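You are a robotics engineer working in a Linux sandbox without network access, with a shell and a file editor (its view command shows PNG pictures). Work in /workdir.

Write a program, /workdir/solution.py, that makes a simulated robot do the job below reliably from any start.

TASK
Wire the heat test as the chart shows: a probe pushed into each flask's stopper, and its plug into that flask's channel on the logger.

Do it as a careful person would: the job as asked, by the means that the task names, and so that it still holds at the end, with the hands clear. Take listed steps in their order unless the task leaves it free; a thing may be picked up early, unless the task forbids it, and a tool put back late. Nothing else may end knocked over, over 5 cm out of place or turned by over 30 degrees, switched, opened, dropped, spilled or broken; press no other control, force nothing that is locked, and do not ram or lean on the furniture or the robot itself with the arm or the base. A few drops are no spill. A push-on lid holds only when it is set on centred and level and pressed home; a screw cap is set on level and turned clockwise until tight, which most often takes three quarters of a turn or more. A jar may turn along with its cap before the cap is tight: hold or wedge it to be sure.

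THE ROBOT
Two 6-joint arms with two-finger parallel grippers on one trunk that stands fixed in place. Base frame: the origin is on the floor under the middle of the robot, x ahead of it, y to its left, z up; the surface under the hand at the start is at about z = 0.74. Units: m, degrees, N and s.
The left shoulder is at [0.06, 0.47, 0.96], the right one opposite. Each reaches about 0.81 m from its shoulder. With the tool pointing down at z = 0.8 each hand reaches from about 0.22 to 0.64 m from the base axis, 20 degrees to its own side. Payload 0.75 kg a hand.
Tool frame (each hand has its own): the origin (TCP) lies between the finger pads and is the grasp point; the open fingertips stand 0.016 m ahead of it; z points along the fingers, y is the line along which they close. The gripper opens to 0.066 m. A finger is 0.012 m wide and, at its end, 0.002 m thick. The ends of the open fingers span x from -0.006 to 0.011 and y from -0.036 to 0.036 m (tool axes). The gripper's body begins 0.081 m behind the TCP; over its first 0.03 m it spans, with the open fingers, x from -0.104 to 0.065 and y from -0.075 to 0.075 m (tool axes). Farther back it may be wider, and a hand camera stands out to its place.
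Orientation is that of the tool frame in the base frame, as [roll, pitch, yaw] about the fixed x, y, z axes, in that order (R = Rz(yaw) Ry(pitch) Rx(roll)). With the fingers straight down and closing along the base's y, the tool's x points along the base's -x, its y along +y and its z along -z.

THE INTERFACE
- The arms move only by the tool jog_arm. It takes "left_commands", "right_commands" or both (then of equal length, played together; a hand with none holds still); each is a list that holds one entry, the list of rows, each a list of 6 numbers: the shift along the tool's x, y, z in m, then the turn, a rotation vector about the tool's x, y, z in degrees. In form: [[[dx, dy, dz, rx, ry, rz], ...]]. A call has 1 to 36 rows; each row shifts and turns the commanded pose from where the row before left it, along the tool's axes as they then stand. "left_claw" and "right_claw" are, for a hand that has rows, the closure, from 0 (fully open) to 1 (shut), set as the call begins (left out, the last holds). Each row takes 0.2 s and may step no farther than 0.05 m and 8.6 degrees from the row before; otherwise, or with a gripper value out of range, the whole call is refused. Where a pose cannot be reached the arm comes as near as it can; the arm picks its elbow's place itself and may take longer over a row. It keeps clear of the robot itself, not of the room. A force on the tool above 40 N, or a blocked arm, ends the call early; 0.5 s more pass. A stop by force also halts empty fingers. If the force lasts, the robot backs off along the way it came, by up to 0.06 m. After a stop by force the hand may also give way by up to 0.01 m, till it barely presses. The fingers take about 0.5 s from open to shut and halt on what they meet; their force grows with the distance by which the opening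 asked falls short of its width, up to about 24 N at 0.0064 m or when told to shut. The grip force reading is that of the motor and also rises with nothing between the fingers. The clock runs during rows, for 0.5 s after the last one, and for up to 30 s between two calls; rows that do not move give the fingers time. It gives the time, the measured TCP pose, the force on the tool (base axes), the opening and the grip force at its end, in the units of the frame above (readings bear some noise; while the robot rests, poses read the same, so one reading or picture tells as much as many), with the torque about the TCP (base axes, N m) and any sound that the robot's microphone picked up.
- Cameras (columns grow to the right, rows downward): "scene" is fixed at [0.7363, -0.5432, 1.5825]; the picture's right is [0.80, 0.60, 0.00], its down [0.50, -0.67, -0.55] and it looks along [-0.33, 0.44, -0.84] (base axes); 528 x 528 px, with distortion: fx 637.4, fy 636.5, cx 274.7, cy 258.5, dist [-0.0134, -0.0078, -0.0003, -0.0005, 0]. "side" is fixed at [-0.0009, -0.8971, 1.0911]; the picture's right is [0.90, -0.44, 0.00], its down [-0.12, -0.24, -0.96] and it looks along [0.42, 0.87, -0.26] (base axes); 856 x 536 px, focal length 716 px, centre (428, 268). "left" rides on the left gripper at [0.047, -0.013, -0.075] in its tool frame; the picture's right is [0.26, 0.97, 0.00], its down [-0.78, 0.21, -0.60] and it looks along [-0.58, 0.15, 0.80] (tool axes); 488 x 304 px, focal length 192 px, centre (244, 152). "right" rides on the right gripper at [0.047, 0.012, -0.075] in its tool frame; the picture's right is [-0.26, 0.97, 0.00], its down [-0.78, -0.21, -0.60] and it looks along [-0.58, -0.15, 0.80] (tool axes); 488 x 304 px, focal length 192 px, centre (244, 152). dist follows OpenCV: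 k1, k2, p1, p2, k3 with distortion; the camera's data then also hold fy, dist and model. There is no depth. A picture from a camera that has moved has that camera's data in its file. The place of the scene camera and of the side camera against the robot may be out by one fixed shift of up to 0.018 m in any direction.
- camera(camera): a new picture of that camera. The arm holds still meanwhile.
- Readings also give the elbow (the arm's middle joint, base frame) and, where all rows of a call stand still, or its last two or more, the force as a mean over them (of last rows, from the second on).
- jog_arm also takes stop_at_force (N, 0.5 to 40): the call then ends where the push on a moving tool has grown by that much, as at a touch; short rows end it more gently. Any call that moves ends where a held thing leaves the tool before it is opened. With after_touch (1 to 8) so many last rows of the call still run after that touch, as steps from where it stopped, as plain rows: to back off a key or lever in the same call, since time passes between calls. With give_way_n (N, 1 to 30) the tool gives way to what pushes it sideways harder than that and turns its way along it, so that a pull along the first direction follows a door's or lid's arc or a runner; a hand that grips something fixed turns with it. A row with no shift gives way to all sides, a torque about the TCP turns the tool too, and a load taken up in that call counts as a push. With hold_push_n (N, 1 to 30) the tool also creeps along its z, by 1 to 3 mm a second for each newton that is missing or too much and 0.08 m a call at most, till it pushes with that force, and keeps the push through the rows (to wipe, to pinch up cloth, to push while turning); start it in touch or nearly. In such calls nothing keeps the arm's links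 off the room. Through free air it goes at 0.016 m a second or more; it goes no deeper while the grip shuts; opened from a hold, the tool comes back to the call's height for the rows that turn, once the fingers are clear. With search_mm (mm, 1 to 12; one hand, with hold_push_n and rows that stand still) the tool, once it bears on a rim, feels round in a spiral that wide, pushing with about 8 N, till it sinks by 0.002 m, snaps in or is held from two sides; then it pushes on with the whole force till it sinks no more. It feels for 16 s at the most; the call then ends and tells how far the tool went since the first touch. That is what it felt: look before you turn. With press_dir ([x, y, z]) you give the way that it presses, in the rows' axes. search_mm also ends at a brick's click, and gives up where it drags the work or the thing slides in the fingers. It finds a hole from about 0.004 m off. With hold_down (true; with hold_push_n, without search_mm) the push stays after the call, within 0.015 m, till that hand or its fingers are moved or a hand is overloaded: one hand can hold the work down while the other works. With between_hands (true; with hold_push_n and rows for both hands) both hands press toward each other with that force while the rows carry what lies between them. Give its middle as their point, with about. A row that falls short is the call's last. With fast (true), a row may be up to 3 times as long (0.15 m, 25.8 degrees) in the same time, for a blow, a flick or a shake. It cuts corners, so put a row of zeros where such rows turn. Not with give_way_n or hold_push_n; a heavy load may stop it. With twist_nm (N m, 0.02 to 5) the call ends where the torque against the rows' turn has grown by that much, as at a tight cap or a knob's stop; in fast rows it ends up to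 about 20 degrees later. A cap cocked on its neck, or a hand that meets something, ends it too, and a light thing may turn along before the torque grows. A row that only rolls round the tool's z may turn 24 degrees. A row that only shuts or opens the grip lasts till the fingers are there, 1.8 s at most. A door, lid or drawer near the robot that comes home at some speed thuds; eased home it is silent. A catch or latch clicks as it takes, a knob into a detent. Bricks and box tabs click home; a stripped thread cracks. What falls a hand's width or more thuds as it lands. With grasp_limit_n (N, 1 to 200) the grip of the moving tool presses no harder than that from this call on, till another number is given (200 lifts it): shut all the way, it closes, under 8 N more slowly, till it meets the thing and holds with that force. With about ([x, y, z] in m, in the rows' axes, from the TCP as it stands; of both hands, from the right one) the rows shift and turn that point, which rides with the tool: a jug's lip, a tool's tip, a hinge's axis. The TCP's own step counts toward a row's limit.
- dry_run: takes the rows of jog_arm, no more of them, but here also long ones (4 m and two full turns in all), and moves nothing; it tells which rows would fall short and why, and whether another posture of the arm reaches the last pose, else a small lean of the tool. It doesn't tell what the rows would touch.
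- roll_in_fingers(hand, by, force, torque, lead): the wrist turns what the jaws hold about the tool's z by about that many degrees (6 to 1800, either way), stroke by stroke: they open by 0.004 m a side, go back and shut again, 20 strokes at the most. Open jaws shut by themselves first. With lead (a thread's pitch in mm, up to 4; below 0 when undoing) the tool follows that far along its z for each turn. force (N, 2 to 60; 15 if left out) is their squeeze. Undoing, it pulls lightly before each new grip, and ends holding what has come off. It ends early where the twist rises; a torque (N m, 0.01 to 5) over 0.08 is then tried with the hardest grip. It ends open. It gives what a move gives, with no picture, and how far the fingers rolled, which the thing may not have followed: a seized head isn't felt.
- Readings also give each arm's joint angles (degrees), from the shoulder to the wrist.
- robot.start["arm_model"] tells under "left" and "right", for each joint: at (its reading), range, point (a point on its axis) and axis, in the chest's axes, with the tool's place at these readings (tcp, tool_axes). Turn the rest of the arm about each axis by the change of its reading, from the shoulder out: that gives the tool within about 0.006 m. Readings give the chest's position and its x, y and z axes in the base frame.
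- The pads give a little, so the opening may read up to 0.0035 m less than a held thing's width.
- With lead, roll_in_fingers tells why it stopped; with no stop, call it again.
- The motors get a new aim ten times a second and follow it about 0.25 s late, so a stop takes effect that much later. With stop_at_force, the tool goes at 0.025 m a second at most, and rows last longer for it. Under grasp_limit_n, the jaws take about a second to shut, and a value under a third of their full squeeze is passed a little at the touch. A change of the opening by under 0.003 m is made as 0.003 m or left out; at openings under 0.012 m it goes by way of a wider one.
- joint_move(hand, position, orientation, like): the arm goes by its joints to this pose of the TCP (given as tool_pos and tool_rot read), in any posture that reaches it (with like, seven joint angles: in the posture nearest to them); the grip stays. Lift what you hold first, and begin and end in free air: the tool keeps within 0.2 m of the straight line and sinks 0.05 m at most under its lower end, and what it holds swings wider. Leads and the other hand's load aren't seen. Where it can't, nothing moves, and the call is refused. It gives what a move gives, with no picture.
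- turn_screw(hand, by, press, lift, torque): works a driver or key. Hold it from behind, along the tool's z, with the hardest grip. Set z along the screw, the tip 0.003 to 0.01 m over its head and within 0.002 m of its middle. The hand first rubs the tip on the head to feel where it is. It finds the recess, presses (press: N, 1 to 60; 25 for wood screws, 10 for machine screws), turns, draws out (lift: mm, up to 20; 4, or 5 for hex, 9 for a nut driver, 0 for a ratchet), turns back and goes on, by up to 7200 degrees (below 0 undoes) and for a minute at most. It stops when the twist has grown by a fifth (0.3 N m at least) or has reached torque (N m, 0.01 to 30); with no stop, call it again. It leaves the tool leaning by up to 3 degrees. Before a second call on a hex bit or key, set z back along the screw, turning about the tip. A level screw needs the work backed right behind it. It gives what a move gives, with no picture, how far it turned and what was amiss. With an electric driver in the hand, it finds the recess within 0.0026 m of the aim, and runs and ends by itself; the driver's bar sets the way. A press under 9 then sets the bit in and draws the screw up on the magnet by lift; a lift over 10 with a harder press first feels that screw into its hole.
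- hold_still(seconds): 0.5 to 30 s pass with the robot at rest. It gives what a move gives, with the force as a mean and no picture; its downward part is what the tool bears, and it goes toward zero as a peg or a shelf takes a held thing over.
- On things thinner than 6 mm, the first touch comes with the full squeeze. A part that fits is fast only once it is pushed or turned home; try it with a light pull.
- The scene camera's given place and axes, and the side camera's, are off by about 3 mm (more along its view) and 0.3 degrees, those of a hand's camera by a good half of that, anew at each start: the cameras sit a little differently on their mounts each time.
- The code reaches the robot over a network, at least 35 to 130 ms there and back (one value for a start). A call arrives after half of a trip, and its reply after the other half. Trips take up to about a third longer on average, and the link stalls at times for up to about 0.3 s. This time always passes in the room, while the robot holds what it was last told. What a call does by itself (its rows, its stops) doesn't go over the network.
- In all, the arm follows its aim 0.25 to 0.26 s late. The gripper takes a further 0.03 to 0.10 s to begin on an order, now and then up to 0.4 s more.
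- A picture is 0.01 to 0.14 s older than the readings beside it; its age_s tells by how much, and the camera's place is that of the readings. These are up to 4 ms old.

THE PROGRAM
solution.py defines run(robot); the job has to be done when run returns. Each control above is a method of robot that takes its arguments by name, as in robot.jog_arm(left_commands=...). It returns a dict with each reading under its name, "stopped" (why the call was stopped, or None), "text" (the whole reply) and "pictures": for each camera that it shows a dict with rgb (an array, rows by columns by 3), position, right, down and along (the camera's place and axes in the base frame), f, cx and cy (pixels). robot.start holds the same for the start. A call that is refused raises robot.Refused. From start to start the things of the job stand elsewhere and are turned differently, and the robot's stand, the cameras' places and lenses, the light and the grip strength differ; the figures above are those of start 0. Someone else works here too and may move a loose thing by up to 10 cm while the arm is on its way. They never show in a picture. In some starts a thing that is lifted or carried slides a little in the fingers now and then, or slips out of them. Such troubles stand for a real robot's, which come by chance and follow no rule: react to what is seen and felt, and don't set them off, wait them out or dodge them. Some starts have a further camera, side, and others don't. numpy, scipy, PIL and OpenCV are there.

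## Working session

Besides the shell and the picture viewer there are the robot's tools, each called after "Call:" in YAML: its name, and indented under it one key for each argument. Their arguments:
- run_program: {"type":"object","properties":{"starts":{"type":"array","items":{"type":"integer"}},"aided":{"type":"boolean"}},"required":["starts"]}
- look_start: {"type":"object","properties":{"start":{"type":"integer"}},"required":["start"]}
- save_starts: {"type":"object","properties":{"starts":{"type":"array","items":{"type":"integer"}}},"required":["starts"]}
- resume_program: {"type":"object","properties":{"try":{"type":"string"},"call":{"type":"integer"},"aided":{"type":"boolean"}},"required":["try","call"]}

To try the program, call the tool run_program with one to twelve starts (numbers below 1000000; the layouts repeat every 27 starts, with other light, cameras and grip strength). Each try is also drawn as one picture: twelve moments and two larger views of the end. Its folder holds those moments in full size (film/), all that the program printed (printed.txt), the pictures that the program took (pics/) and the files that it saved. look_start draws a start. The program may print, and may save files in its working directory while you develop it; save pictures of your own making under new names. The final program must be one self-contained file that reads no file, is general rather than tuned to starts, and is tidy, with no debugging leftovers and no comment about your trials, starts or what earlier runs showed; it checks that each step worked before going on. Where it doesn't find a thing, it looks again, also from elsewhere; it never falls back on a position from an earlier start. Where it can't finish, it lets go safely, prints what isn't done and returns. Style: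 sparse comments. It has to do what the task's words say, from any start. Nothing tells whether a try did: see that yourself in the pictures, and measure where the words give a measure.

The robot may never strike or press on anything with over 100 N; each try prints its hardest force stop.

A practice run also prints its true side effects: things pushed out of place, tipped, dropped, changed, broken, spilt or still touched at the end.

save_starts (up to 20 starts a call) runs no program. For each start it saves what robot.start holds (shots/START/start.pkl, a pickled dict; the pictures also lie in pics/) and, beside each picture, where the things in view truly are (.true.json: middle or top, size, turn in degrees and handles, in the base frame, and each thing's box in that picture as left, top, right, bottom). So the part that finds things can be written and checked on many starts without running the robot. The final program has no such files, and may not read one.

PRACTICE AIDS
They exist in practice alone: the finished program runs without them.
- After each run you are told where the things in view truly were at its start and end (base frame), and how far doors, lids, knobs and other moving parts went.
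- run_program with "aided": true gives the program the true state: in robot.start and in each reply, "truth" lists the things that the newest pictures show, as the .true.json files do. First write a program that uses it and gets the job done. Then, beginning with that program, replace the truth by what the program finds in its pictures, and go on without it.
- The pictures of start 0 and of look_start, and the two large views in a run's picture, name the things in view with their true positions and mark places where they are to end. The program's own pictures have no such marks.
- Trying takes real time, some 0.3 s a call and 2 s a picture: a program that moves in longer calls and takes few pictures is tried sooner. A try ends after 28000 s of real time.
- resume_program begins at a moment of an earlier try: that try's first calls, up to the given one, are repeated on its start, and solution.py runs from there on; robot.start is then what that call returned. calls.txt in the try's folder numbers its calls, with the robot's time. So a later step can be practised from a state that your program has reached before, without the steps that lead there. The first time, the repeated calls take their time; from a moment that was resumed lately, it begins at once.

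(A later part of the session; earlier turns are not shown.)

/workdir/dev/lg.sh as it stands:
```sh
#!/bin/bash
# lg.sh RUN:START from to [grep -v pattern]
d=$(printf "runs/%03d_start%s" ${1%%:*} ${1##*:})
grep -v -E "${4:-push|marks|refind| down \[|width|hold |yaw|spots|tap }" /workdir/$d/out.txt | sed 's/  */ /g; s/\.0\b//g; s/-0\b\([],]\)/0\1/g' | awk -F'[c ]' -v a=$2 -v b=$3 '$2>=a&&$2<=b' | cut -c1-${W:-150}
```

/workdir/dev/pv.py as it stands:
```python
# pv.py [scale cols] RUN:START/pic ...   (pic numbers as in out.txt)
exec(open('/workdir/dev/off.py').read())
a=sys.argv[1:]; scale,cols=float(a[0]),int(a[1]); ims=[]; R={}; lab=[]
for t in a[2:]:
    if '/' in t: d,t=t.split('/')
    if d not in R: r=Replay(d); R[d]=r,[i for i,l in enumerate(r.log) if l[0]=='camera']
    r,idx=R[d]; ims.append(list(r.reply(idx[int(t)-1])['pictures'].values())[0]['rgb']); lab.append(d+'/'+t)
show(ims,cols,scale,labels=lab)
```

Call:
run_program:
  starts: [59,64,65,69,74,77,111,83,85,93]

```text
start 59: the program ran to its end; ended at 1442 s after 1099 calls; force stops 0; side effects: none; picture: runs/035_start59/film.png
truly, at the start (base frame, m): probe lead middle [0.262, 0.08, 0.743]; temperature probe middle [0.262, 0.424, 0.747], turned 0.0 degrees; logger plug middle [0.257, -0.243, 0.747], turned 180.0 degrees; probe lead middle [0.284, -0.027, 0.743]; temperature probe middle [0.301, 0.305, 0.747], turned -3.0 degrees; logger plug middle [0.266, -0.337, 0.747], turned 177.0 degrees; probe lead middle [0.361, 0.045, 0.743]; temperature probe middle [0.361, 0.389, 0.747], turned 0.0 degrees; logger plug middle [0.359, -0.278, 0.747], turned 180.0 degrees; probe lead middle [0.401, 0.071, 0.743]; temperature probe middle [0.4, 0.403, 0.747], turned 0.0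 degrees; logger plug middle [0.399, -0.24, 0.747], turned 180.0 degrees; probe lead middle [0.485, -0.004, 0.742]; temperature probe middle [0.459, 0.339, 0.747], turned 4.0 degrees; logger plug middle [0.502, -0.327, 0.747], turned -176.0 degrees; test flask middle [0.545, 0.152, 0.839], turned -90.0 degrees
truly, at the end (base frame, m): probe lead middle [0.496, 0.175, 0.844]; temperature probe middle [0.545, 0.218, 0.931], turned -6.0 degrees; logger plug middle [0.45, 0.041, 0.807], turned 179.0 degrees; probe lead middle [0.505, 0.116, 0.875]; temperature probe middle [0.545, 0.086, 0.934], turned 33.0 degrees; logger plug middle [0.523, 0.021, 0.807], turned -176.0 degrees; probe lead middle [0.535, 0.15, 0.849]; temperature probe middle [0.545, 0.284, 0.931], turned 31.0 degrees; logger plug middle [0.634, -0.008, 0.807], turned -149.0 degrees; probe lead middle [0.534, 0.097, 0.842]; temperature probe middle [0.545, 0.152, 0.931], turned -68.0 degrees; logger plug middle [0.597, 0.002, 0.807], turned 55.0 degrees; probe lead middle [0.53, 0.174, 0.879]; temperature probe middle [0.545, 0.35, 0.931], turned -148.0 degrees; logger plug middle [0.56, 0.012, 0.807], turned 44.0 degrees; test flask middle [0.545, 0.35, 0.839], turned -90.0 degrees
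[c152 p49] Trying again with the plug for socket 1: the logger has moved.
[c1099 p163] Not done: the probe for socket 4.

start 64: the program ran to its end; ended at 1078 s after 866 calls; force stops 0; side effects: none; picture: runs/035_start64/film.png
truly, at the start (base frame, m): probe lead middle [0.211, 0.024, 0.743]; temperature probe middle [0.209, 0.368, 0.747], turned 0.0 degrees; logger plug middle [0.209, -0.299, 0.747], turned 180.0 degrees; probe lead middle [0.256, 0.003, 0.743]; temperature probe middle [0.248, 0.335, 0.747], turned 1.0 degrees; logger plug middle [0.261, -0.308, 0.747], turned -179.0 degrees; probe lead middle [0.295, 0.122, 0.743]; temperature probe middle [0.306, 0.466, 0.747], turned -2.0 degrees; logger plug middle [0.283, -0.201, 0.747], turned 178.0 degrees; probe lead middle [0.338, 0.111, 0.743]; temperature probe middle [0.346, 0.443, 0.747], turned -2.0 degrees; logger plug middle [0.326, -0.2, 0.747], turned 178.0 degrees; probe lead middle [0.417, 0.009, 0.743]; temperature probe middle [0.388, 0.352, 0.747], turned 4.0 degrees; logger plug middle [0.437, -0.313, 0.747], turned -176.0 degrees; test flask middle [0.495, 0.334, 0.839], turned -90.0 degrees
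truly, at the end (base frame, m): probe lead middle [0.476, 0.08, 0.872]; temperature probe middle [0.495, 0.268, 0.931], turned 71.0 degrees; logger plug middle [0.485, -0.145, 0.804], turned 160.0 degrees; probe lead middle [0.496, 0.09, 0.87]; temperature probe middle [0.495, 0.136, 0.931], turned 21.0 degrees; logger plug middle [0.486, -0.069, 0.804], turned 166.0 degrees; probe lead middle [0.471, 0.202, 0.876]; temperature probe middle [0.495, 0.4, 0.931], turned 40.0 degrees; logger plug middle [0.487, -0.031, 0.804], turned 170.0 degrees; probe lead middle [0.468, 0.15, 0.846]; temperature probe middle [0.495, 0.202, 0.931], turned 14.0 degrees; logger plug middle [0.487, 0.007, 0.804], turned 174.0 degrees; probe lead middle [0.482, 0.225, 0.842]; temperature probe middle [0.495, 0.334, 0.931], turned 11.0 degrees; logger plug middle [0.488, 0.045, 0.804], turned -177.0 degrees; test flask middle [0.495, 0.4, 0.839], turned -90.0 degrees
[c866 p139] All leads are wired as the chart shows.

start 65: the program ran to its end; ended at 1045 s after 929 calls; force stops 0; side effects: none; picture: runs/035_start65/film.png
truly, at the start (base frame, m): probe lead middle [0.278, 0.083, 0.743]; temperature probe middle [0.278, 0.427, 0.747], turned 0.0 degrees; logger plug middle [0.274, -0.24, 0.747], turned 180.0 degrees; probe lead middle [0.319, 0.042, 0.743]; temperature probe middle [0.317, 0.374, 0.747], turned 0.0 degrees; logger plug middle [0.317, -0.269, 0.747], turned 180.0 degrees; probe lead middle [0.358, 0.042, 0.743]; temperature probe middle [0.357, 0.386, 0.747], turned 0.0 degrees; logger plug middle [0.357, -0.281, 0.747], turned 180.0 degrees; probe lead middle [0.407, -0.065, 0.743]; temperature probe middle [0.395, 0.267, 0.747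], turned 2.0 degrees; logger plug middle [0.413, -0.375, 0.747], turned -178.0 degrees; probe lead middle [0.487, -0.013, 0.742]; temperature probe middle [0.461, 0.33, 0.747], turned 4.0 degrees; logger plug middle [0.506, -0.336, 0.747], turned -177.0 degrees; test flask middle [0.545, 0.152, 0.839], turned -90.0 degrees
truly, at the end (base frame, m): probe lead middle [0.522, 0.029, 0.875]; temperature probe middle [0.546, 0.218, 0.931], turned 19.0 degrees; logger plug middle [0.528, -0.191, 0.804], turned 149.0 degrees; probe lead middle [0.536, 0.044, 0.881]; temperature probe middle [0.545, 0.086, 0.931], turned 20.0 degrees; logger plug middle [0.527, -0.115, 0.804], turned 159.0 degrees; probe lead middle [0.523, 0.154, 0.872]; temperature probe middle [0.546, 0.35, 0.931], turned 36.0 degrees; logger plug middle [0.526, -0.077, 0.804], turned 165.0 degrees; probe lead middle [0.53, 0.118, 0.859]; temperature probe middle [0.545, 0.152, 0.931], turned 22.0 degrees; logger plug middle [0.526, -0.039, 0.804], turned 169.0 degrees; probe lead middle [0.531, 0.177, 0.841]; temperature probe middle [0.545, 0.284, 0.931], turned 10.0 degrees; logger plug middle [0.525, -0.001, 0.804], turned 175.0 degrees; test flask middle [0.546, 0.35, 0.839], turned -90.0 degrees
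[c929 p143] All leads are wired as the chart shows.

start 69: the program ran to its end; ended at 942 s after 807 calls; force stops 0; side effects: none; picture: runs/035_start69/film.png
truly, at the start (base frame, m): probe lead middle [0.276, 0.024, 0.743]; temperature probe middle [0.266, 0.368, 0.747], turned 1.0 degrees; logger plug middle [0.28, -0.299, 0.747], turned -179.0 degrees; probe lead middle [0.319, 0.042, 0.743]; temperature probe middle [0.317, 0.374, 0.747], turned 0.0 degrees; logger plug middle [0.317, -0.269, 0.747], turned 180.0 degrees; probe lead middle [0.359, 0.038, 0.743]; temperature probe middle [0.361, 0.382, 0.747], turned -1.0 degrees; logger plug middle [0.353, -0.285, 0.747], turned 179.0 degrees; probe lead middle [0.396, 0.069, 0.743]; temperature probe middle [0.399, 0.401, 0.747], turned -1.0 degrees; logger plug middle [0.389, -0.242, 0.747], turned 179.0 degrees; probe lead middle [0.463, 0.059, 0.743]; temperature probe middle [0.466, 0.403, 0.747], turned -1.0 degrees; logger plug middle [0.453, -0.264, 0.747], turned 179.0 degrees; test flask middle [0.545, 0.152, 0.839], turned -90.0 degrees
truly, at the end (base frame, m): probe lead middle [0.518, 0.015, 0.878]; temperature probe middle [0.545, 0.218, 0.931], turned 18.0 degrees; logger plug middle [0.512, -0.217, 0.804], turned 153.0 degrees; probe lead middle [0.521, 0.019, 0.861]; temperature probe middle [0.545, 0.086, 0.931], turned 21.0 degrees; logger plug middle [0.518, -0.141, 0.804], turned 158.0 degrees; probe lead middle [0.518, 0.139, 0.881]; temperature probe middle [0.545, 0.35, 0.931], turned 34.0 degrees; logger plug middle [0.522, -0.103, 0.804], turned 163.0 degrees; probe lead middle [0.521, 0.097, 0.86]; temperature probe middle [0.545, 0.152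, 0.931], turned 13.0 degrees; logger plug middle [0.525, -0.065, 0.804], turned 165.0 degrees; probe lead middle [0.531, 0.166, 0.841]; temperature probe middle [0.545, 0.284, 0.931], turned -20.0 degrees; logger plug middle [0.528, -0.027, 0.804], turned 175.0 degrees; test flask middle [0.545, 0.35, 0.839], turned -90.0 degrees
[c807 p137] All leads are wired as the chart shows.

start 74: the program ran to its end; ended at 1135 s after 913 calls; force stops 0; side effects: none; picture: runs/035_start74/film.png
truly, at the start (base frame, m): probe lead middle [0.311, -0.024, 0.743]; temperature probe middle [0.304, 0.32, 0.747], turned 1.0 degrees; logger plug middle [0.312, -0.347, 0.747], turned -179.0 degrees; probe lead middle [0.364, -0.131, 0.743]; temperature probe middle [0.36, 0.201, 0.747], turned 0.0 degrees; logger plug middle [0.364, -0.442, 0.747], turned -180.0 degrees; probe lead middle [0.395, -0.019, 0.743]; temperature probe middle [0.375, 0.324, 0.747], turned 3.0 degrees; logger plug middle [0.41, -0.342, 0.747], turned -177.0 degrees; probe lead middle [0.516, -0.186, 0.743]; temperature probe middle [0.532, 0.146, 0.747], turned -3.0 degrees; logger plug middle [0.497, -0.496, 0.747], turned 177.0 degrees; probe lead middle [0.499, -0.076, 0.743]; temperature probe middle [0.506, 0.268, 0.747], turned -2.0 degrees; logger plug middle [0.486, -0.399, 0.747], turned 178.0 degrees; temperature logger middle [0.611, -0.241, 0.765], turned -90.0 degrees
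truly, at the end (base frame, m): probe lead middle [0.575, -0.095, 0.882]; temperature probe middle [0.595, 0.119, 0.934], turned 13.0 degrees; logger plug middle [0.579, -0.336, 0.804], turned 134.0 degrees; probe lead middle [0.573, -0.092, 0.856]; temperature probe middle [0.595, -0.014, 0.931], turned -13.0 degrees; logger plug middle [0.578, -0.26, 0.804], turned -144.0 degrees; probe lead middle [0.58, 0.025, 0.895]; temperature probe middle [0.595, 0.25, 0.931], turned 21.0 degrees; logger plug middle [0.578, -0.222, 0.804], turned -141.0 degrees; probe lead middle [0.577, 0.053, 0.847]; temperature probe middle [0.595, 0.184, 0.931], turned 22.0 degrees; logger plug middle [0.578, -0.146, 0.804], turned 155.0 degrees; probe lead middle [0.574, -0.022, 0.848]; temperature probe middle [0.595, 0.052, 0.931], turned -39.0 degrees; logger plug middle [0.578, -0.184, 0.804], turned -177.0 degrees; flask cup middle [0.44, 0.485, 0.76], turned -90.0 degrees
[c654 p119] Trying again with the probe for socket 4: the opening for a probe is out of reach.
[c913 p150] All leads are wired as the chart shows.

start 77: the program ran to its end; ended at 1169 s after 992 calls; force stops 0; side effects: none; picture: runs/035_start77/film.png
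truly, at the start (base frame, m): probe lead middle [0.225, 0.187, 0.743]; temperature probe middle [0.228, 0.531, 0.747], turned -1.0 degrees; logger plug middle [0.217, -0.136, 0.747], turned 179.0 degrees; probe lead middle [0.269, 0.142, 0.743]; temperature probe middle [0.267, 0.474, 0.747], turned 0.0 degrees; logger plug middle [0.267, -0.169, 0.747], turned 180.0 degrees; probe lead middle [0.31, 0.124, 0.743]; temperature probe middle [0.309, 0.468, 0.747], turned 0.0 degrees; logger plug middle [0.309, -0.199, 0.747], turned 180.0 degrees; probe lead middle [0.349, 0.142, 0.743]; temperature probe middle [0.347, 0.474, 0.747], turned 0.0 degrees; logger plug middle [0.347, -0.169, 0.747], turned 180.0 degrees; probe lead middle [0.429, 0.083, 0.743]; temperature probe middle [0.443, 0.427, 0.747], turned -180.0 degrees; logger plug middle [0.406, -0.239, 0.748], turned -177.0 degrees; test flask middle [0.495, 0.384, 0.839], turned -90.0 degrees
truly, at the end (base frame, m): probe lead middle [0.455, 0.113, 0.883]; temperature probe middle [0.495, 0.318, 0.931], turned 30.0 degrees; logger plug middle [0.442, -0.123, 0.804], turned 169.0 degrees; probe lead middle [0.473, 0.13, 0.873]; temperature probe middle [0.495, 0.186, 0.931], turned 21.0 degrees; logger plug middle [0.437, -0.048, 0.804], turned 172.0 degrees; probe lead middle [0.467, 0.234, 0.881]; temperature probe middle [0.495, 0.45, 0.931], turned 0.0 degrees; logger plug middle [0.435, -0.01, 0.804], turned -168.0 degrees; probe lead middle [0.463, 0.179, 0.846]; temperature probe middle [0.495, 0.252, 0.931], turned -20.0 degrees; logger plug middle [0.433, 0.028, 0.804], turned -150.0 degrees; probe lead middle [0.492, 0.243, 0.859]; temperature probe middle [0.495, 0.384, 0.931], turned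 171.0 degrees; logger plug middle [0.43, 0.066, 0.804], turned 58.0 degrees; test flask middle [0.495, 0.384, 0.839], turned -90.0 degrees
[c992 p165] All leads are wired as the chart shows.

start 111: the program ran to its end; ended at 1201 s after 988 calls; force stops 0; side effects: none; picture: runs/035_start111/film.png
truly, at the start (base frame, m): probe lead middle [0.263, 0.106, 0.743]; temperature probe middle [0.261, 0.45, 0.747], turned 0.0 degrees; logger plug middle [0.26, -0.217, 0.747], turned 180.0 degrees; probe lead middle [0.405, 0.017, 0.743]; temperature probe middle [0.468, 0.343, 0.747], turned -11.0 degrees; logger plug middle [0.345, -0.288, 0.747], turned 169.0 degrees; probe lead middle [0.342, 0.17, 0.743]; temperature probe middle [0.326, 0.514, 0.747], turned 2.0 degrees; logger plug middle [0.354, -0.152, 0.747], turned -178.0 degrees; probe lead middle [0.39, 0.131, 0.743]; temperature probe middle [0.377, 0.463, 0.747], turned 2.0 degrees; logger plug middle [0.399, -0.18, 0.747], turned -178.0 degrees; probe lead middle [0.44, 0.125, 0.743]; temperature probe middle [0.43, 0.468, 0.747], turned 1.0 degrees; logger plug middle [0.443, -0.198, 0.747], turned -179.0 degrees; test flask middle [0.545, 0.252, 0.839], turned -90.0 degrees
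truly, at the end (base frame, m): probe lead middle [0.477, 0.153, 0.871]; temperature probe middle [0.545, 0.318, 0.931], turned 30.0 degrees; logger plug middle [0.377, -0.052, 0.804], turned 159.0 degrees; probe lead middle [0.486, 0.173, 0.855]; temperature probe middle [0.545, 0.186, 0.931], turned 19.0 degrees; logger plug middle [0.409, 0.017, 0.804], turned -149.0 degrees; probe lead middle [0.507, 0.273, 0.872]; temperature probe middle [0.545, 0.45, 0.931], turned 46.0 degrees; logger plug middle [0.425, 0.051, 0.804], turned -176.0 degrees; probe lead middle [0.51, 0.193, 0.848]; temperature probe middle [0.545, 0.252, 0.931], turned 21.0 degrees; logger plug middle [0.441, 0.086, 0.804], turned 154.0 degrees; probe lead middle [0.502, 0.297, 0.829]; temperature probe middle [0.545, 0.384, 0.931], turned 38.0 degrees; logger plug middle [0.457, 0.12, 0.805], turned 171.0 degrees; test flask middle [0.545, 0.384, 0.839], turned -90.0 degrees
[c433 p88] Trying again with the plug for socket 3: a lead has caught on something.
[c988 p158] All leads are wired as the chart shows.

start 83: the program ran to its end; ended at 899 s after 786 calls; force stops 0; side effects: none; picture: runs/035_start83/film.png
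truly, at the start (base frame, m): probe lead middle [0.274, 0.052, 0.743]; temperature probe middle [0.269, 0.396, 0.747], turned 0.0 degrees; logger plug middle [0.274, -0.271, 0.747], turned -180.0 degrees; probe lead middle [0.316, 0.108, 0.743]; temperature probe middle [0.309, 0.44, 0.748], turned 1.0 degrees; logger plug middle [0.342, -0.201, 0.748], turned -161.0 degrees; probe lead middle [0.33, -0.046, 0.742]; temperature probe middle [0.356, 0.297, 0.748], turned -4.0 degrees; logger plug middle [0.308, -0.368, 0.748], turned 176.0 degrees; probe lead middle [0.392, 0.071, 0.743]; temperature probe middle [0.4, 0.403, 0.747], turned -2.0 degrees; logger plug middle [0.381, -0.24, 0.747], turned 178.0 degrees; probe lead middle [0.496, 0.03, 0.742]; temperature probe middle [0.477, 0.374, 0.747], turned 3.0 degrees; logger plug middle [0.508, -0.293, 0.748], turned 177.0 degrees; temperature logger middle [0.558, -0.108, 0.765], turned -89.0 degrees
truly, at the end (base frame, m): probe lead middle [0.534, -0.003, 0.885]; temperature probe middle [0.545, 0.218, 0.931], turned 15.0 degrees; logger plug middle [0.525, -0.24, 0.804], turned 148.0 degrees; probe lead middle [0.518, 0.114, 0.899]; temperature probe middle [0.545, 0.35, 0.931], turned 40.0 degrees; logger plug middle [0.479, -0.135, 0.804], turned 152.0 degrees; probe lead middle [0.508, 0.01, 0.864]; temperature probe middle [0.545, 0.086, 0.931], turned -19.0 degrees; logger plug middle [0.495, -0.17, 0.804], turned -122.0 degrees; probe lead middle [0.539, 0.068, 0.864]; temperature probe middle [0.545, 0.152, 0.931], turned 7.0 degrees; logger plug middle [0.464, -0.101, 0.804], turned -178.0 degrees; probe lead middle [0.495, 0.13, 0.859]; temperature probe middle [0.545, 0.284, 0.931], turned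 119.0 degrees; logger plug middle [0.449, -0.066, 0.804], turned 174.0 degrees; test flask middle [0.545, 0.35, 0.839], turned -90.0 degrees
[c786 p142] All leads are wired as the chart shows.

start 85: the program ran to its end; ended at 1101 s after 895 calls; force stops 0; side effects: none; picture: runs/035_start85/film.png
truly, at the start (base frame, m): probe lead middle [0.264, 0.053, 0.743]; temperature probe middle [0.253, 0.397, 0.747], turned 2.0 degrees; logger plug middle [0.27, -0.27, 0.747], turned -179.0 degrees; probe lead middle [0.317, 0.132, 0.743]; temperature probe middle [0.311, 0.464, 0.747], turned 1.0 degrees; logger plug middle [0.32, -0.179, 0.747], turned -179.0 degrees; probe lead middle [0.36, 0.146, 0.743]; temperature probe middle [0.361, 0.49, 0.747], turned 0.0 degrees; logger plug middle [0.356, -0.177, 0.747], turned 180.0 degrees; probe lead middle [0.379, -0.016, 0.743]; temperature probe middle [0.398, 0.315, 0.747], turned -4.0 degrees; logger plug middle [0.357, -0.327, 0.747], turned 176.0 degrees; probe lead middle [0.456, 0.069, 0.743]; temperature probe middle [0.46, 0.413, 0.747], turned -1.0 degrees; logger plug middle [0.447, -0.254, 0.747], turned 179.0 degrees; temperature logger middle [0.532, -0.062, 0.765], turned -85.0 degrees
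truly, at the end (base frame, m): probe lead middle [0.513, 0.068, 0.896]; temperature probe middle [0.545, 0.268, 0.931], turned 32.0 degrees; logger plug middle [0.508, -0.16, 0.804], turned 158.0 degrees; probe lead middle [0.532, 0.098, 0.878]; temperature probe middle [0.545, 0.136, 0.931], turned 113.0 degrees; logger plug middle [0.501, -0.084, 0.804], turned 169.0 degrees; probe lead middle [0.516, 0.191, 0.896]; temperature probe middle [0.545, 0.4, 0.931], turned 41.0 degrees; logger plug middle [0.498, -0.046, 0.804], turned 174.0 degrees; probe lead middle [0.517, 0.145, 0.85]; temperature probe middle [0.545, 0.202, 0.931], turned 12.0 degrees; logger plug middle [0.495, -0.008, 0.804], turned 174.0 degrees; probe lead middle [0.526, 0.214, 0.837]; temperature probe middle [0.545, 0.334, 0.931], turned -5.0 degrees; logger plug middle [0.491, 0.029, 0.804], turned 178.0 degrees; test flask middle [0.545, 0.4, 0.839], turned -90.0 degrees
[c630 p121] Trying again with the probe for socket 4: a probe did not find its opening.
[c895 p153] All leads are wired as the chart shows.

start 93: the program ran to its end; ended at 1009 s after 816 calls; force stops 0; side effects: none; picture: runs/035_start93/film.png
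truly, at the start (base frame, m): probe lead middle [0.219, 0.068, 0.743]; temperature probe middle [0.212, 0.412, 0.747], turned 1.0 degrees; logger plug middle [0.221, -0.255, 0.747], turned -179.0 degrees; probe lead middle [0.266, 0.032, 0.743]; temperature probe middle [0.26, 0.364, 0.747], turned 1.0 degrees; logger plug middle [0.268, -0.279, 0.747], turned -179.0 degrees; probe lead middle [0.313, 0.107, 0.743]; temperature probe middle [0.311, 0.451, 0.747], turned 0.0 degrees; logger plug middle [0.312, -0.216, 0.747], turned -180.0 degrees; probe lead middle [0.358, -0.004, 0.743]; temperature probe middle [0.347, 0.328, 0.747], turned 1.0 degrees; logger plug middle [0.363, -0.315, 0.747], turned -179.0 degrees; probe lead middle [0.424, 0.037, 0.742]; temperature probe middle [0.434, 0.381, 0.747], turned -2.0 degrees; logger plug middle [0.408, -0.286, 0.747], turned 178.0 degrees; test flask middle [0.495, 0.334, 0.839], turned -90.0 degrees
truly, at the end (base frame, m): probe lead middle [0.467, 0.066, 0.878]; temperature probe middle [0.495, 0.268, 0.931], turned 21.0 degrees; logger plug middle [0.478, -0.168, 0.804], turned -175.0 degrees; probe lead middle [0.466, 0.066, 0.862]; temperature probe middle [0.495, 0.136, 0.931], turned 20.0 degrees; logger plug middle [0.47, -0.092, 0.804], turned 169.0 degrees; probe lead middle [0.475, 0.187, 0.899]; temperature probe middle [0.495, 0.4, 0.931], turned 39.0 degrees; logger plug middle [0.466, -0.054, 0.804], turned 169.0 degrees; probe lead middle [0.487, 0.152, 0.859]; temperature probe middle [0.495, 0.202, 0.931], turned 20.0 degrees; logger plug middle [0.462, -0.017, 0.804], turned 174.0 degrees; probe lead middle [0.48, 0.215, 0.84]; temperature probe middle [0.495, 0.334, 0.931], turned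 -12.0 degrees; logger plug middle [0.458, 0.021, 0.804], turned 175.0 degrees; test flask middle [0.495, 0.4, 0.839], turned -90.0 degrees
[c816 p141] All leads are wired as the chart shows.
```

```bash
cd /workdir; for r in 35:111 35:83 35:85 35:93 35:77; do echo == $r; dev/lg.sh $r 56 2000 zzz | grep -E '] logger' | awk '{printf "%s %s%s%s %s | ", $1,$5,",",$6,$7}' | cut -c1-700; echo; done; dev/lg.sh 35:111 380 440 'push|chamfer|tap|marks|pin |hold \[|refind|down \[|width|spots|yaw|hold out' | tail -22
```

```text
== 35:111
[c60 [0.,0.] 0 | [c137 [0.,0.] 0 | [c232 [0.,0.] 0 | [c282 [0.,0.] 0 | [c387 [0.,0.] 0 | [c453 [-90.,48.] -28 | [c532 [0.,0.] 0 | [c675 [0.,0.] 0 | [c747 [0.,2.] 0 | [c860 [0.,0.] 0 | [c901 [-2.,0.] 0 | 

== 35:83
[c60 [2.,0.] 0 | [c149 [-44.,-28.] 22 | [c156 [0.,0.] 2 | [c244 [,2. -2.] | [c288 [-2.,-2.] 0 | [c377 [,2. -2.] | [c421 [,0. -2.] | [c511 [,2. -2.] | [c561 [-2.,-4.] 2 | [c654 [,2. -2.] | [c697 [,0. -2.] | 

== 35:85
[c60 [2.,0.] 0 | [c108 [0.,2.] 0 | [c199 [2.,0.] 0 | [c248 [0.,2.] 0 | [c339 [2.,0.] 0 | [c383 [-2.,0.] 0 | [c510 [2.,0.] 0 | [c556 [-2.,0.] 0 | [c711 [2.,0.] 0 | [c756 [0.,0.] 0 | 

== 35:93
[c60 [0.,0.] 0 | [c113 [6.,4.] -4 | [c120 [0.,0.] 0 | [c210 [0.,0.] 0 | [c260 [0.,0.] 0 | [c350 [0.,0.] 0 | [c395 [-2.,0.] 0 | [c485 [0.,0.] 0 | [c533 [0.,0.] 0 | [c633 [0.,0.] 0 | [c695 [-2.,0.] 0 | 

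== 35:77
[c60 [0.,2.] 0 | [c137 [-18.,-8.] 8 | [c144 [-2.,0.] -2 | [c233 [6.,0.] 0 | [c283 [-8.,2.] 0 | [c380 [0.,0.] 0 | [c424 [-6.,0.] 0 | [c528 [2.,0.] 0 | [c573 [-6.,0.] 0 | [c799 [2.,0.] 0 | [c861 [-6.,-2.] 0 | 

[c385 p77] scan probe 1 looks; {0: [0, -1], 1: [0, -1], 3: [0, -1]} 3
[c387 p78] logger 0.81 [0. 0.] 0
[c389 p79] scan plug 1 looks; {0: [0, 0], 3: [0, 1], 4: [0, 0]} 3
[c389 p79] plans 4 6
[c389 p79] == grasp plug 0 [ 0.364 -0.2334] [-0.13 -0.99] [43. 0. 0.]
[c403 p82] scan probe 1 looks; {0: [0, 1], 1: [0, 1], 3: [1, -17]} 3
[c403 p82] partner {2: 4, 1: 2, 0: 3}
[c407 p84] scan probe 1 looks; {0: [0, 0], 1: [0, 0], 3: [0, -1]} 3
[c412 p86] scan probe 2 looks; {0: [0, 0], 1: [0, 0], 3: [2, -62]} 3
[c412 p86] plans None 48
[c412 p86] == grasp probe 3 [0.496 0.2853] [0.3 0.95] [20. 28. 0.]
[c426 p88] carry plug [ 0.32 -0.25 0.83] 0.56 [-3.3 -4.8 2.4]
[c427 p88] carry plug [ 0.36 -0.2 0.83] 0.51 [-3.2 -4.8 1.5]
[c428 p88] carry probe [0.49 0.32 0.82] 0.54 [ 4.4 -2.8 -4.5]
[c429 p88] carry plug [ 0.39 -0.16 0.85] 0.49 [-3. -4.6 0.5]
[c430 p88] carry probe [0.48 0.35 0.87] 0.52 [ 2. -4.2 -4.1]
[c431 p88] carry plug [ 0.42 -0.11 0.88] 0.47 [-3.4 -4.8 1. ]
[c432 p88] carry probe [0.47 0.37 0.91] 0.48 [ 6.3 -11.1 -4.7]
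[c433 p88] carry probe [0.44 0.39 0.94] 0.51 [ 9.5 -18.6 -7.9]
[c433 p88] Trying again with the plug for socket 3: a lead has caught on something.
[c433 p88] lay probe 3 [0.38 0.38] [0. 1.] 0.51
[c438 p88] lay plug 0 [ 0.36 -0.26] [ 0. -1.] True
```

```bash
cd /workdir && ls runs/035_start111/film | head -20; python3 dev/pv.py 0.85 3 35:111/27 28 29 77 78 84 85 86 89; dev/lg.sh 35:111 56 385 zzz | grep -E 'scan probe|grasp|lay |partner' | cut -c1-110
```

```text
00_0s.png
01_36s.png
02_97s.png
03_141s.png
04_197s.png
05_275s.png
06_428s.png
07_594s.png
08_773s.png
09_904s.png
10_1060s.png
11_1201s.png
[c58 p27] scan probe 1 looks; {0: [0, -1], 1: [0, 0], 2: [0, -1], 3: [0, -2], 4: [0, -1]} 5
[c62 p29] == grasp plug 2 [ 0.4451 -0.2019] [ 0. -1.] [0. 0. 0.]
[c76 p31] lay plug 2 [ 0.32 -0.2 ] [ 0. -1.] True
[c87 p32] == grasp plug 2 [ 0.3179 -0.2004] [-0.11 -0.99] [43. 0. 0.]
[c101 p35] scan probe 1 looks; {0: [0, 0], 1: [0, 0], 2: [0, 0], 3: [0, 0], 4: [3, -46]} 5
[c101 p35] partner {2: 4}
[c105 p37] scan probe 1 looks; {0: [0, 0], 1: [0, 0], 2: [0, 0], 3: [0, 0], 4: [0, 0]} 5
[c105 p37] == grasp probe 4 [0.4404 0.3979] [0.01 1. ] [43. 0. -6.]
[c230 p52] scan probe 2 looks; {0: [0, 1], 1: [0, 1], 2: [0, 1], 3: [22, 48]} 4
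[c236 p55] == grasp plug 1 [ 0.4011 -0.1827] [ 0.04 -1. ] [43. 0. 0.]
[c251 p58] scan probe 1 looks; {0: [0, 0], 1: [0, 0], 2: [2, -25], 3: [0, -1]} 4
[c251 p58] partner {2: 4, 1: 2}
[c255 p60] scan probe 1 looks; {0: [0, 0], 1: [0, 0], 2: [0, -1], 3: [0, 0]} 4
[c255 p60] == grasp probe 2 [0.3867 0.4132] [-0.03 1. ] [43. 0. 0.]
[c385 p77] scan probe 1 looks; {0: [0, -1], 1: [0, -1], 3: [0, -1]} 3
```

View /workdir/v/a.png

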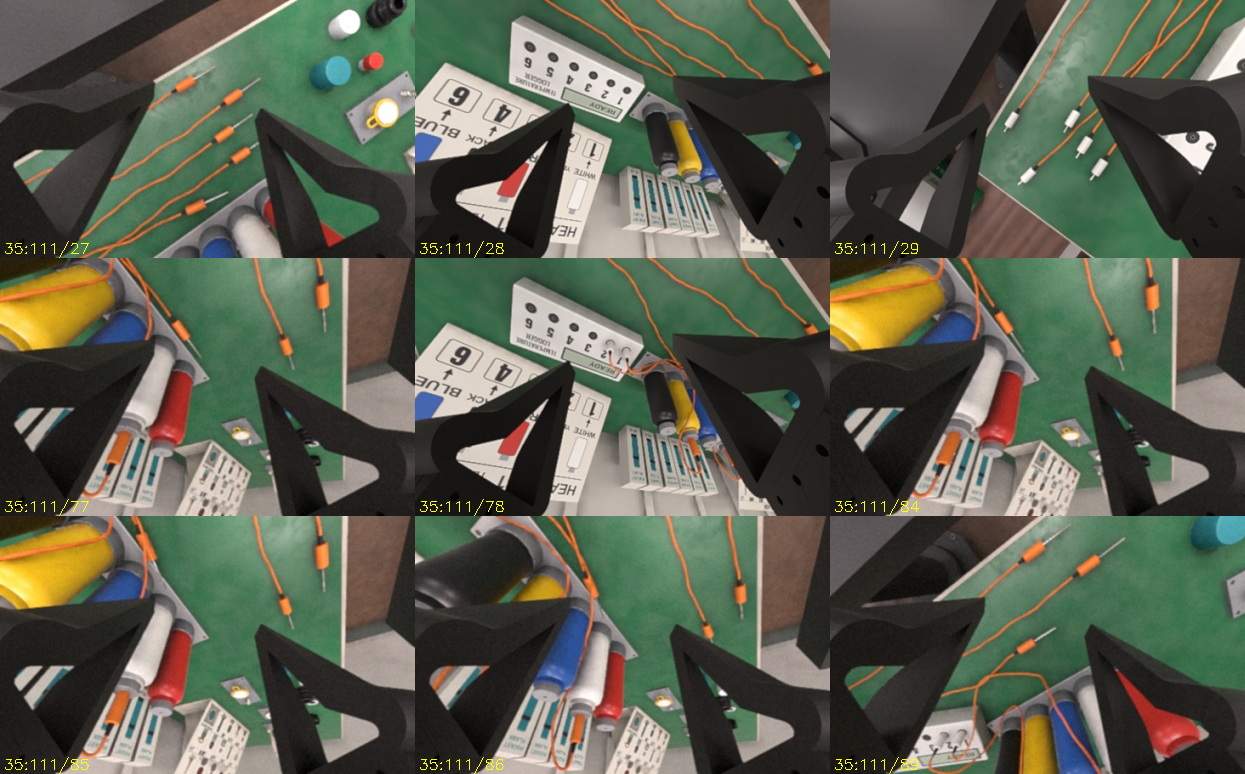

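```bash
cd /workdir && for r in 35:74 35:59; do dev/lg.sh $r 0 2000 zzz | grep -E 'seat|Trying' | tr '\n' ' ' | cut -c1-600; echo; done; dev/lg.sh 35:74 640 660 'push|chamfer|tap|marks|refind|down \[|width|spots|carry' | head; dev/lg.sh 35:85 570 632 'push|chamfer|tap|refind|down \[|width|carry' | cut -c1-110| head -40
```

```text
[c171 p49] seat True 1.3 [c251 p59] seat True 0.5 [c337 p75] seat True 1.5 [c398 p81] seat True 0 [c494 p96] seat True 1.3 [c547 p102] seat True 0.5 [c651 p118] seat True 1 [c654 p119] Trying again with the probe for socket 4: the opening for a probe is out of reach. [c721 p128] seat True 0.3 [c813 p142] seat True 0.8 [c873 p148] seat True 4 [c891 p149] seat True 4 [c911 p150] seat True 3.5 

[c152 p49] Trying again with the plug for socket 1: the logger has moved. [c298 p70] seat True 1.5 [c358 p76] seat True 1 [c451 p91] seat True 0.5 [c505 p97] seat True 1 [c599 p111] seat False 5.7 [c617 p112] seat True 0.5 [c669 p118] seat True 0.8 [c761 p133] seat True -0.3 [c827 p139] seat True 3.8 [c846 p140] seat True 4.3 [c865 p141] seat True 4 [c888 p142] seat True 4.3 [c1012 p156] seat False 6.2 [c1032 p157] seat True 0.5 [c1097 p163] seat True 0.5 

[c651 p118] seat True 1
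[c654 p119] pin 0 -0.6 3
[c654 p119] hold [ 0.7 -0.3 -1. ] [0.2 0.4] 1.5 1 True
[c654 p119] Trying again with the probe for socket 4: the opening for a probe is out of reach.
[c654 p119] lay probe 1 [0.36 0.2 ] [0. 1.] 0.52
[c576 p104] aim [-1.3 0. 0. ] at [-2. -0.5 -2. ]
[c591 p105] seat True 1.8
[c594 p106] pin 0 0 3
[c594 p106] marks [[-35.5, -0.25], [2.5, -0.25], [48, -2.75]] 0.4
[c594 p106] hold [ 0.3 -0.8 -0.5] [-1.4 -1.5] 1.1 0.5 False
[c594 p106] yaw 0 slack [35.] gap [0.0136]
[c602 p109] pin -0.2 0.6 2.28
[c602 p109] marks [[-36.5, 0], [2, 0], [56.25, 0.75]] 1.7
[c602 p109] hold [ 0.1 -0.2 -0.6] [6.4 0.1] 2.3 0.2 False
[c602 p109] tip moved 1 False False
[c602 p109] spots [[0.4, -0.4], [0, -0.1], [0.1, -0.5]]
[c609 p112] pin -0.2 0.6 2.4
[c609 p112] marks [[-35.75, 1], [3, 1], [38.75, -3.25]] 0.5
[c609 p112] hold [-1.6 -0.5 1. ] [-9.7 -1.7] 8.2 0 False
[c609 p112] tip moved 0.5 False False
[c609 p112] spots [[0.2, -0.4], [0.1, -2], [0.3, -0.5]]
[c616 p115] pin -0.2 0 2.49
[c616 p115] marks [[-35.75, 1.25], [2.75, 1.25], [57.75, 1]] 2.3
[c616 p115] hold [ 0.8 0.2 -0.6] [ 7. -0.1] 2.7 0.1 False
[c616 p115] tip moved 0.8 False False
[c616 p115] spots [[0.5, -0.3], [0, -1.7], [0.2, -0.5]]
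[c623 p118] pin -0.2 0.6 2.42
[c623 p118] marks [[-35.75, 1.75], [3, 1.75], [35, -3.25]] 1.4
[c623 p118] hold [-2.4 -0.2 1.5] [-12.8 -1.8] 15.8 0.1 False
[c623 p118] tip moved 0.6 False False
[c623 p118] spots [[0.2, -0.3], [0.3, -2.2], [0.1, -0.5]]
[c630 p121] pin -0.5 0 2.56
[c630 p121] marks [[-35.75, 1.75], [3, 1.75], [56, -0.75]] 1.3
[c630 p121] hold [ 0.7 0.1 -0.3] [ 5.2 -1.3] 1.8 0.1 False
[c630 p121] tip moved 0.3 False False
[c630 p121] spots [[0.1, -0.5], [-0.1, -1.4], [0.2, -0.4]]
[c630 p121] Trying again with the probe for socket 4: a probe did not find its opening.
[c630 p121] lay probe 1 [0.32 0.4 ] [0. 1.] 0.52
```

```bash
cd /workdir && python3 dev/pv.py 0.85 3 35:74/143 144 147 148 35:59/135 139 35:85/106 107 109
```

```text
(no output)
```

View /workdir/v/a.png

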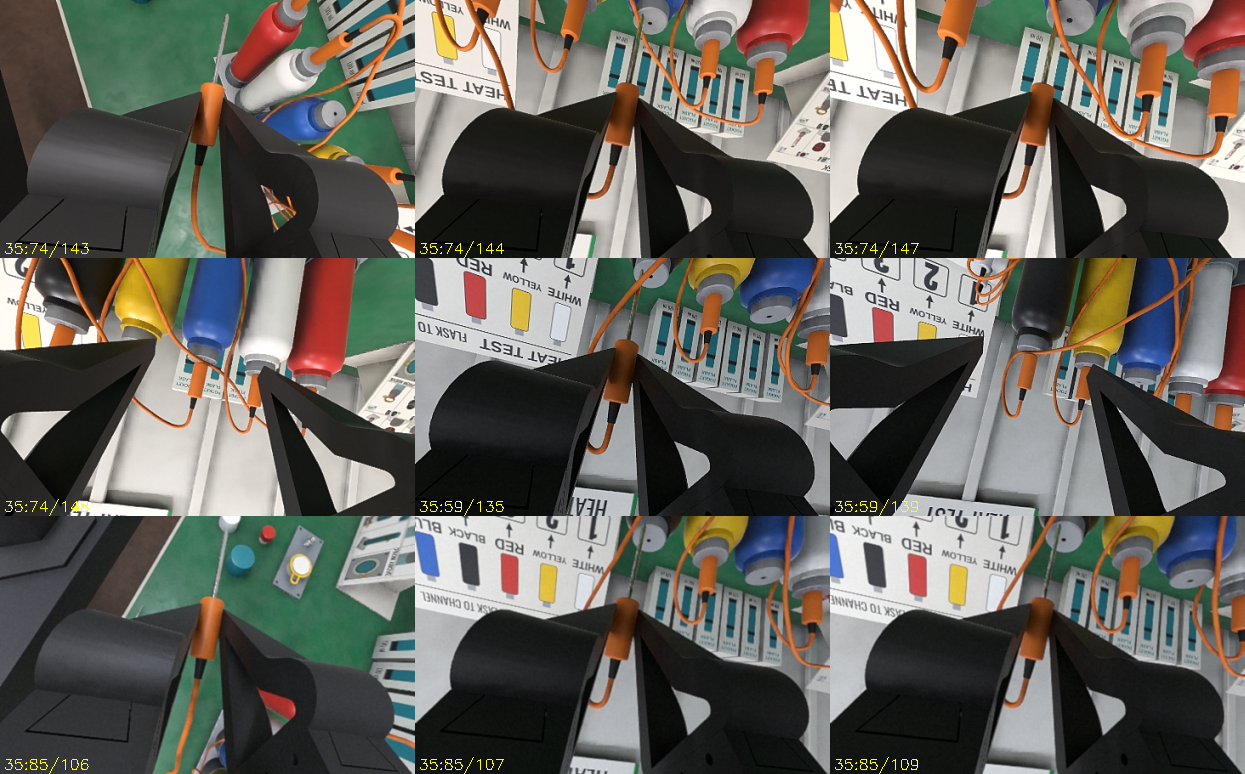

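```bash
cd /workdir && ls -t dev/e[0-9]*.py | head -12; for f in $(ls -t dev/e[0-9]*.py | head -5); do echo "## $f"; head -c 1500 $f; done
```

```text
dev/e9.py
dev/e8.py
dev/e7.py
dev/e6.py
dev/e5.py
dev/e4.py
dev/e3.py
dev/e2.py
dev/e1.py
## dev/e9.py

class Done(Exception): pass
def peek(self,tag):
    r=self.left.robot.camera(camera='side')
    print(tag,apply(inverse(self.room.logger_frame()),apply(self.right.tool(),0.016*Z)).round(3),self.right.force)
def wire(self):
    room,arm=self.room,self.right
    frame=room.logger_frame()
    def at(ahead,up): return frame@placed(0.016*Z,np.array([-0.026+ahead,-0.05,up-LOGGER_HEIGHT]),aimed(0,40*DEG))
    arm.jaws(0)
    room.travel(arm,at(-0.02,0.06))
    for a,u in ((-0.012,0.016),(0,0.016),(0.008,0.026),(0.016,0.036),(0.03,0.038),(0.042,0.038),(0.044,0.018),(0.01,0.04)):
        arm.glide(at(a,u),0.006); peek(self,(a,u))
    room.follow_logger(arm)
Job.wire=wire
CAP=200
## dev/e8.py
Job.probe_in=lambda s,a,b: True
## dev/e7.py
def upright(yaw,hold):
    R=aimed(yaw,np.arctan2(hold.axis[0],hold.axis[2])); return rotation(np.cross(R@hold.axis,-Z))@R
def best_yaw(room,arm,hold,kind,P):
    tip=hold.front+kind.pin*hold.axis
    yaws=np.radians(np.arange(-70,71,5)); Rs=np.array([upright(y,hold) for y in yaws]); q=arm.solve(placed(tip,P,Rs)); q2=arm.solve(placed(tip,P-kind.pin*Z,Rs))
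    ok=np.minimum(arm.kin.room(q),arm.kin.room(q2)); c=np.where(ok>0,np.minimum(ok/DEG,25)-0.15*abs(yaws/DEG),-99); k=c.argmax(); print('yaw',yaws[k]/DEG,(q[k]/DEG).round(),room.clearance(arm,q2[k:k+1],0.013))
    return yaws[k]
def run(robot):
    job=Job(robot); job.survey(); room=job.room
    for arm,kind,P,size,aside in((job.right,PLUG,room.sockets[0],SOCKET,0.018),(job.left,PROBE,room.holes[1],HOLE,0.009)):
        parts=sorted(job.parts[kind],key=lambda p:-p.centre[0]); plans=[plan_grasp(room,arm,kind,p,[o for o in parts if o is not p],True) for p in parts]
        k=next(i for i,g in enumerate(plans) if g and g[1]<6)
        hold=job.pinch(arm,kind,parts[k],plans[k][0]); arm.glide(shifted(arm.tool(),0.06*Z)); hold=measure_hold([arm.shoot()],kind,hold)
        yaw=best_yaw(room,arm,hold,kind,P); R=upright(yaw,hold); tip=hold.front+kind.pin*hold.axis; fw=heading(yaw); sd=np.cross(Z,fw); load=part_points(kind,*hold)
        ray=R@unit(tip-arm.eye()[:3,3]); shots=[]
        for i,(a,b) in enumerate(((1,0.06),(-1,0.045),(1,0.03))):
            T=placed(tip,P+a*arm.sign*aside*sd-b*ray,R)
            if i==0: room.travel(arm## dev/e6.py
def upright(yaw,hold):
    R=aimed(yaw,np.arctan2(hold.axis[0],hold.axis[2])); return rotation(np.cross(R@hold.axis,-Z))@R
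def best_yaw(room,arm,hold,kind,P):
    tip=hold.front+kind.pin*hold.axis
    yaws=np.radians(np.arange(-70,71,5)); Rs=np.array([upright(y,hold) for y in yaws]); q=arm.solve(placed(tip,P,Rs)); q2=arm.solve(placed(tip,P-kind.pin*Z,Rs))
    ok=np.minimum(arm.kin.room(q),arm.kin.room(q2)); c=np.where(ok>0,np.minimum(ok/DEG,25)-0.15*abs(yaws/DEG),-99); k=c.argmax(); print('yaw',yaws[k]/DEG,(q[k]/DEG).round(),room.clearance(arm,q2[k:k+1],0.013))
    return yaws[k]
def run(robot):
    job=Job(robot); job.survey(); room=job.room
    for arm,kind,P,size,aside in((job.right,PLUG,room.sockets[0],SOCKET,0.018),(job.left,PROBE,room.holes[1],HOLE,0.009)):
        parts=sorted(job.parts[kind],key=lambda p:-p.centre[0]); plans=[plan_grasp(room,arm,kind,p,[o for o in parts if o is not p],True) for p in parts]
        k=next(i for i,g in enumerate(plans) if g and g[1]<6)
        hold=job.pinch(arm,kind,parts[k],plans[k][0]); arm.glide(shifted(arm.tool(),0.06*Z)); hold=measure_hold([arm.shoot()],kind,hold)
        yaw=best_yaw(room,arm,hold,kind,P); R=upright(yaw,hold); tip=hold.front+kind.pin*hold.axis; fw=heading(yaw); sd=np.cross(Z,fw); load=part_points(kind,*hold)
        ray=R@unit(tip-arm.eye()[:3,3]); shots=[]
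        for i,(a,b) in enumerate(((1,0.06),(-1,0.045),(1,0.03))):
            T=placed(tip,P+a*arm.sign*aside*sd-b*ray,R)
            if i==0: room.travel(arm## dev/e5.py
def run(robot):
    job=Job(robot); rng=np.random.default_rng(0)
    for a in job.arms: a.move(a.solve(pose([0.30, 0.42*a.sign, 1.08], aimed(0, 0))), 0.035)
    for arm,P,R,tip in ((job.right,np.array([0.45,-0.08,0.80]),aimed(15*DEG,49*DEG),np.array([0.02,0,0.03])),(job.left,np.array([0.545,0.2,0.99]),aimed(0,49*DEG),np.array([0.045,0,0.055]))):
        arm.move(arm.solve(placed(tip,P+0.1*Z,R)),0.03)
        for k in range(7):
            H=P+rng.normal(size=3)*[0.002,0.002,0]
            arm.glide(placed(tip,H+0.014*Z,R)); arm.glide(placed(tip,H+0.006*Z,R)); n0=len(robot.log)
            e=lambda:(apply(arm.tool(),tip)-H)*1e3
            e0=e(); arm.settle(tip,H); line=[e0.round(1).tolist(),len(robot.log)-n0,e().round(1).tolist()]; path=[]
            while e()[2]>-3 and len(path)<14:
                arm.nudge(tip,H,0.0012); path.append((round(float(length(e()[:2])),1),round(float(e()[2]),1)))
            print(line,'off',[p[0] for p in path],'z',[p[1] for p in path],'rot',round(length(rotation_vector(arm.tool()[:3,:3]@R.T))/DEG,1))
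        arm.glide(placed(tip,P+0.12*Z,R)); arm.move(arm.solve(pose([0.30, 0.42*arm.sign, 1.08], aimed(0, 0))), 0.035)
```

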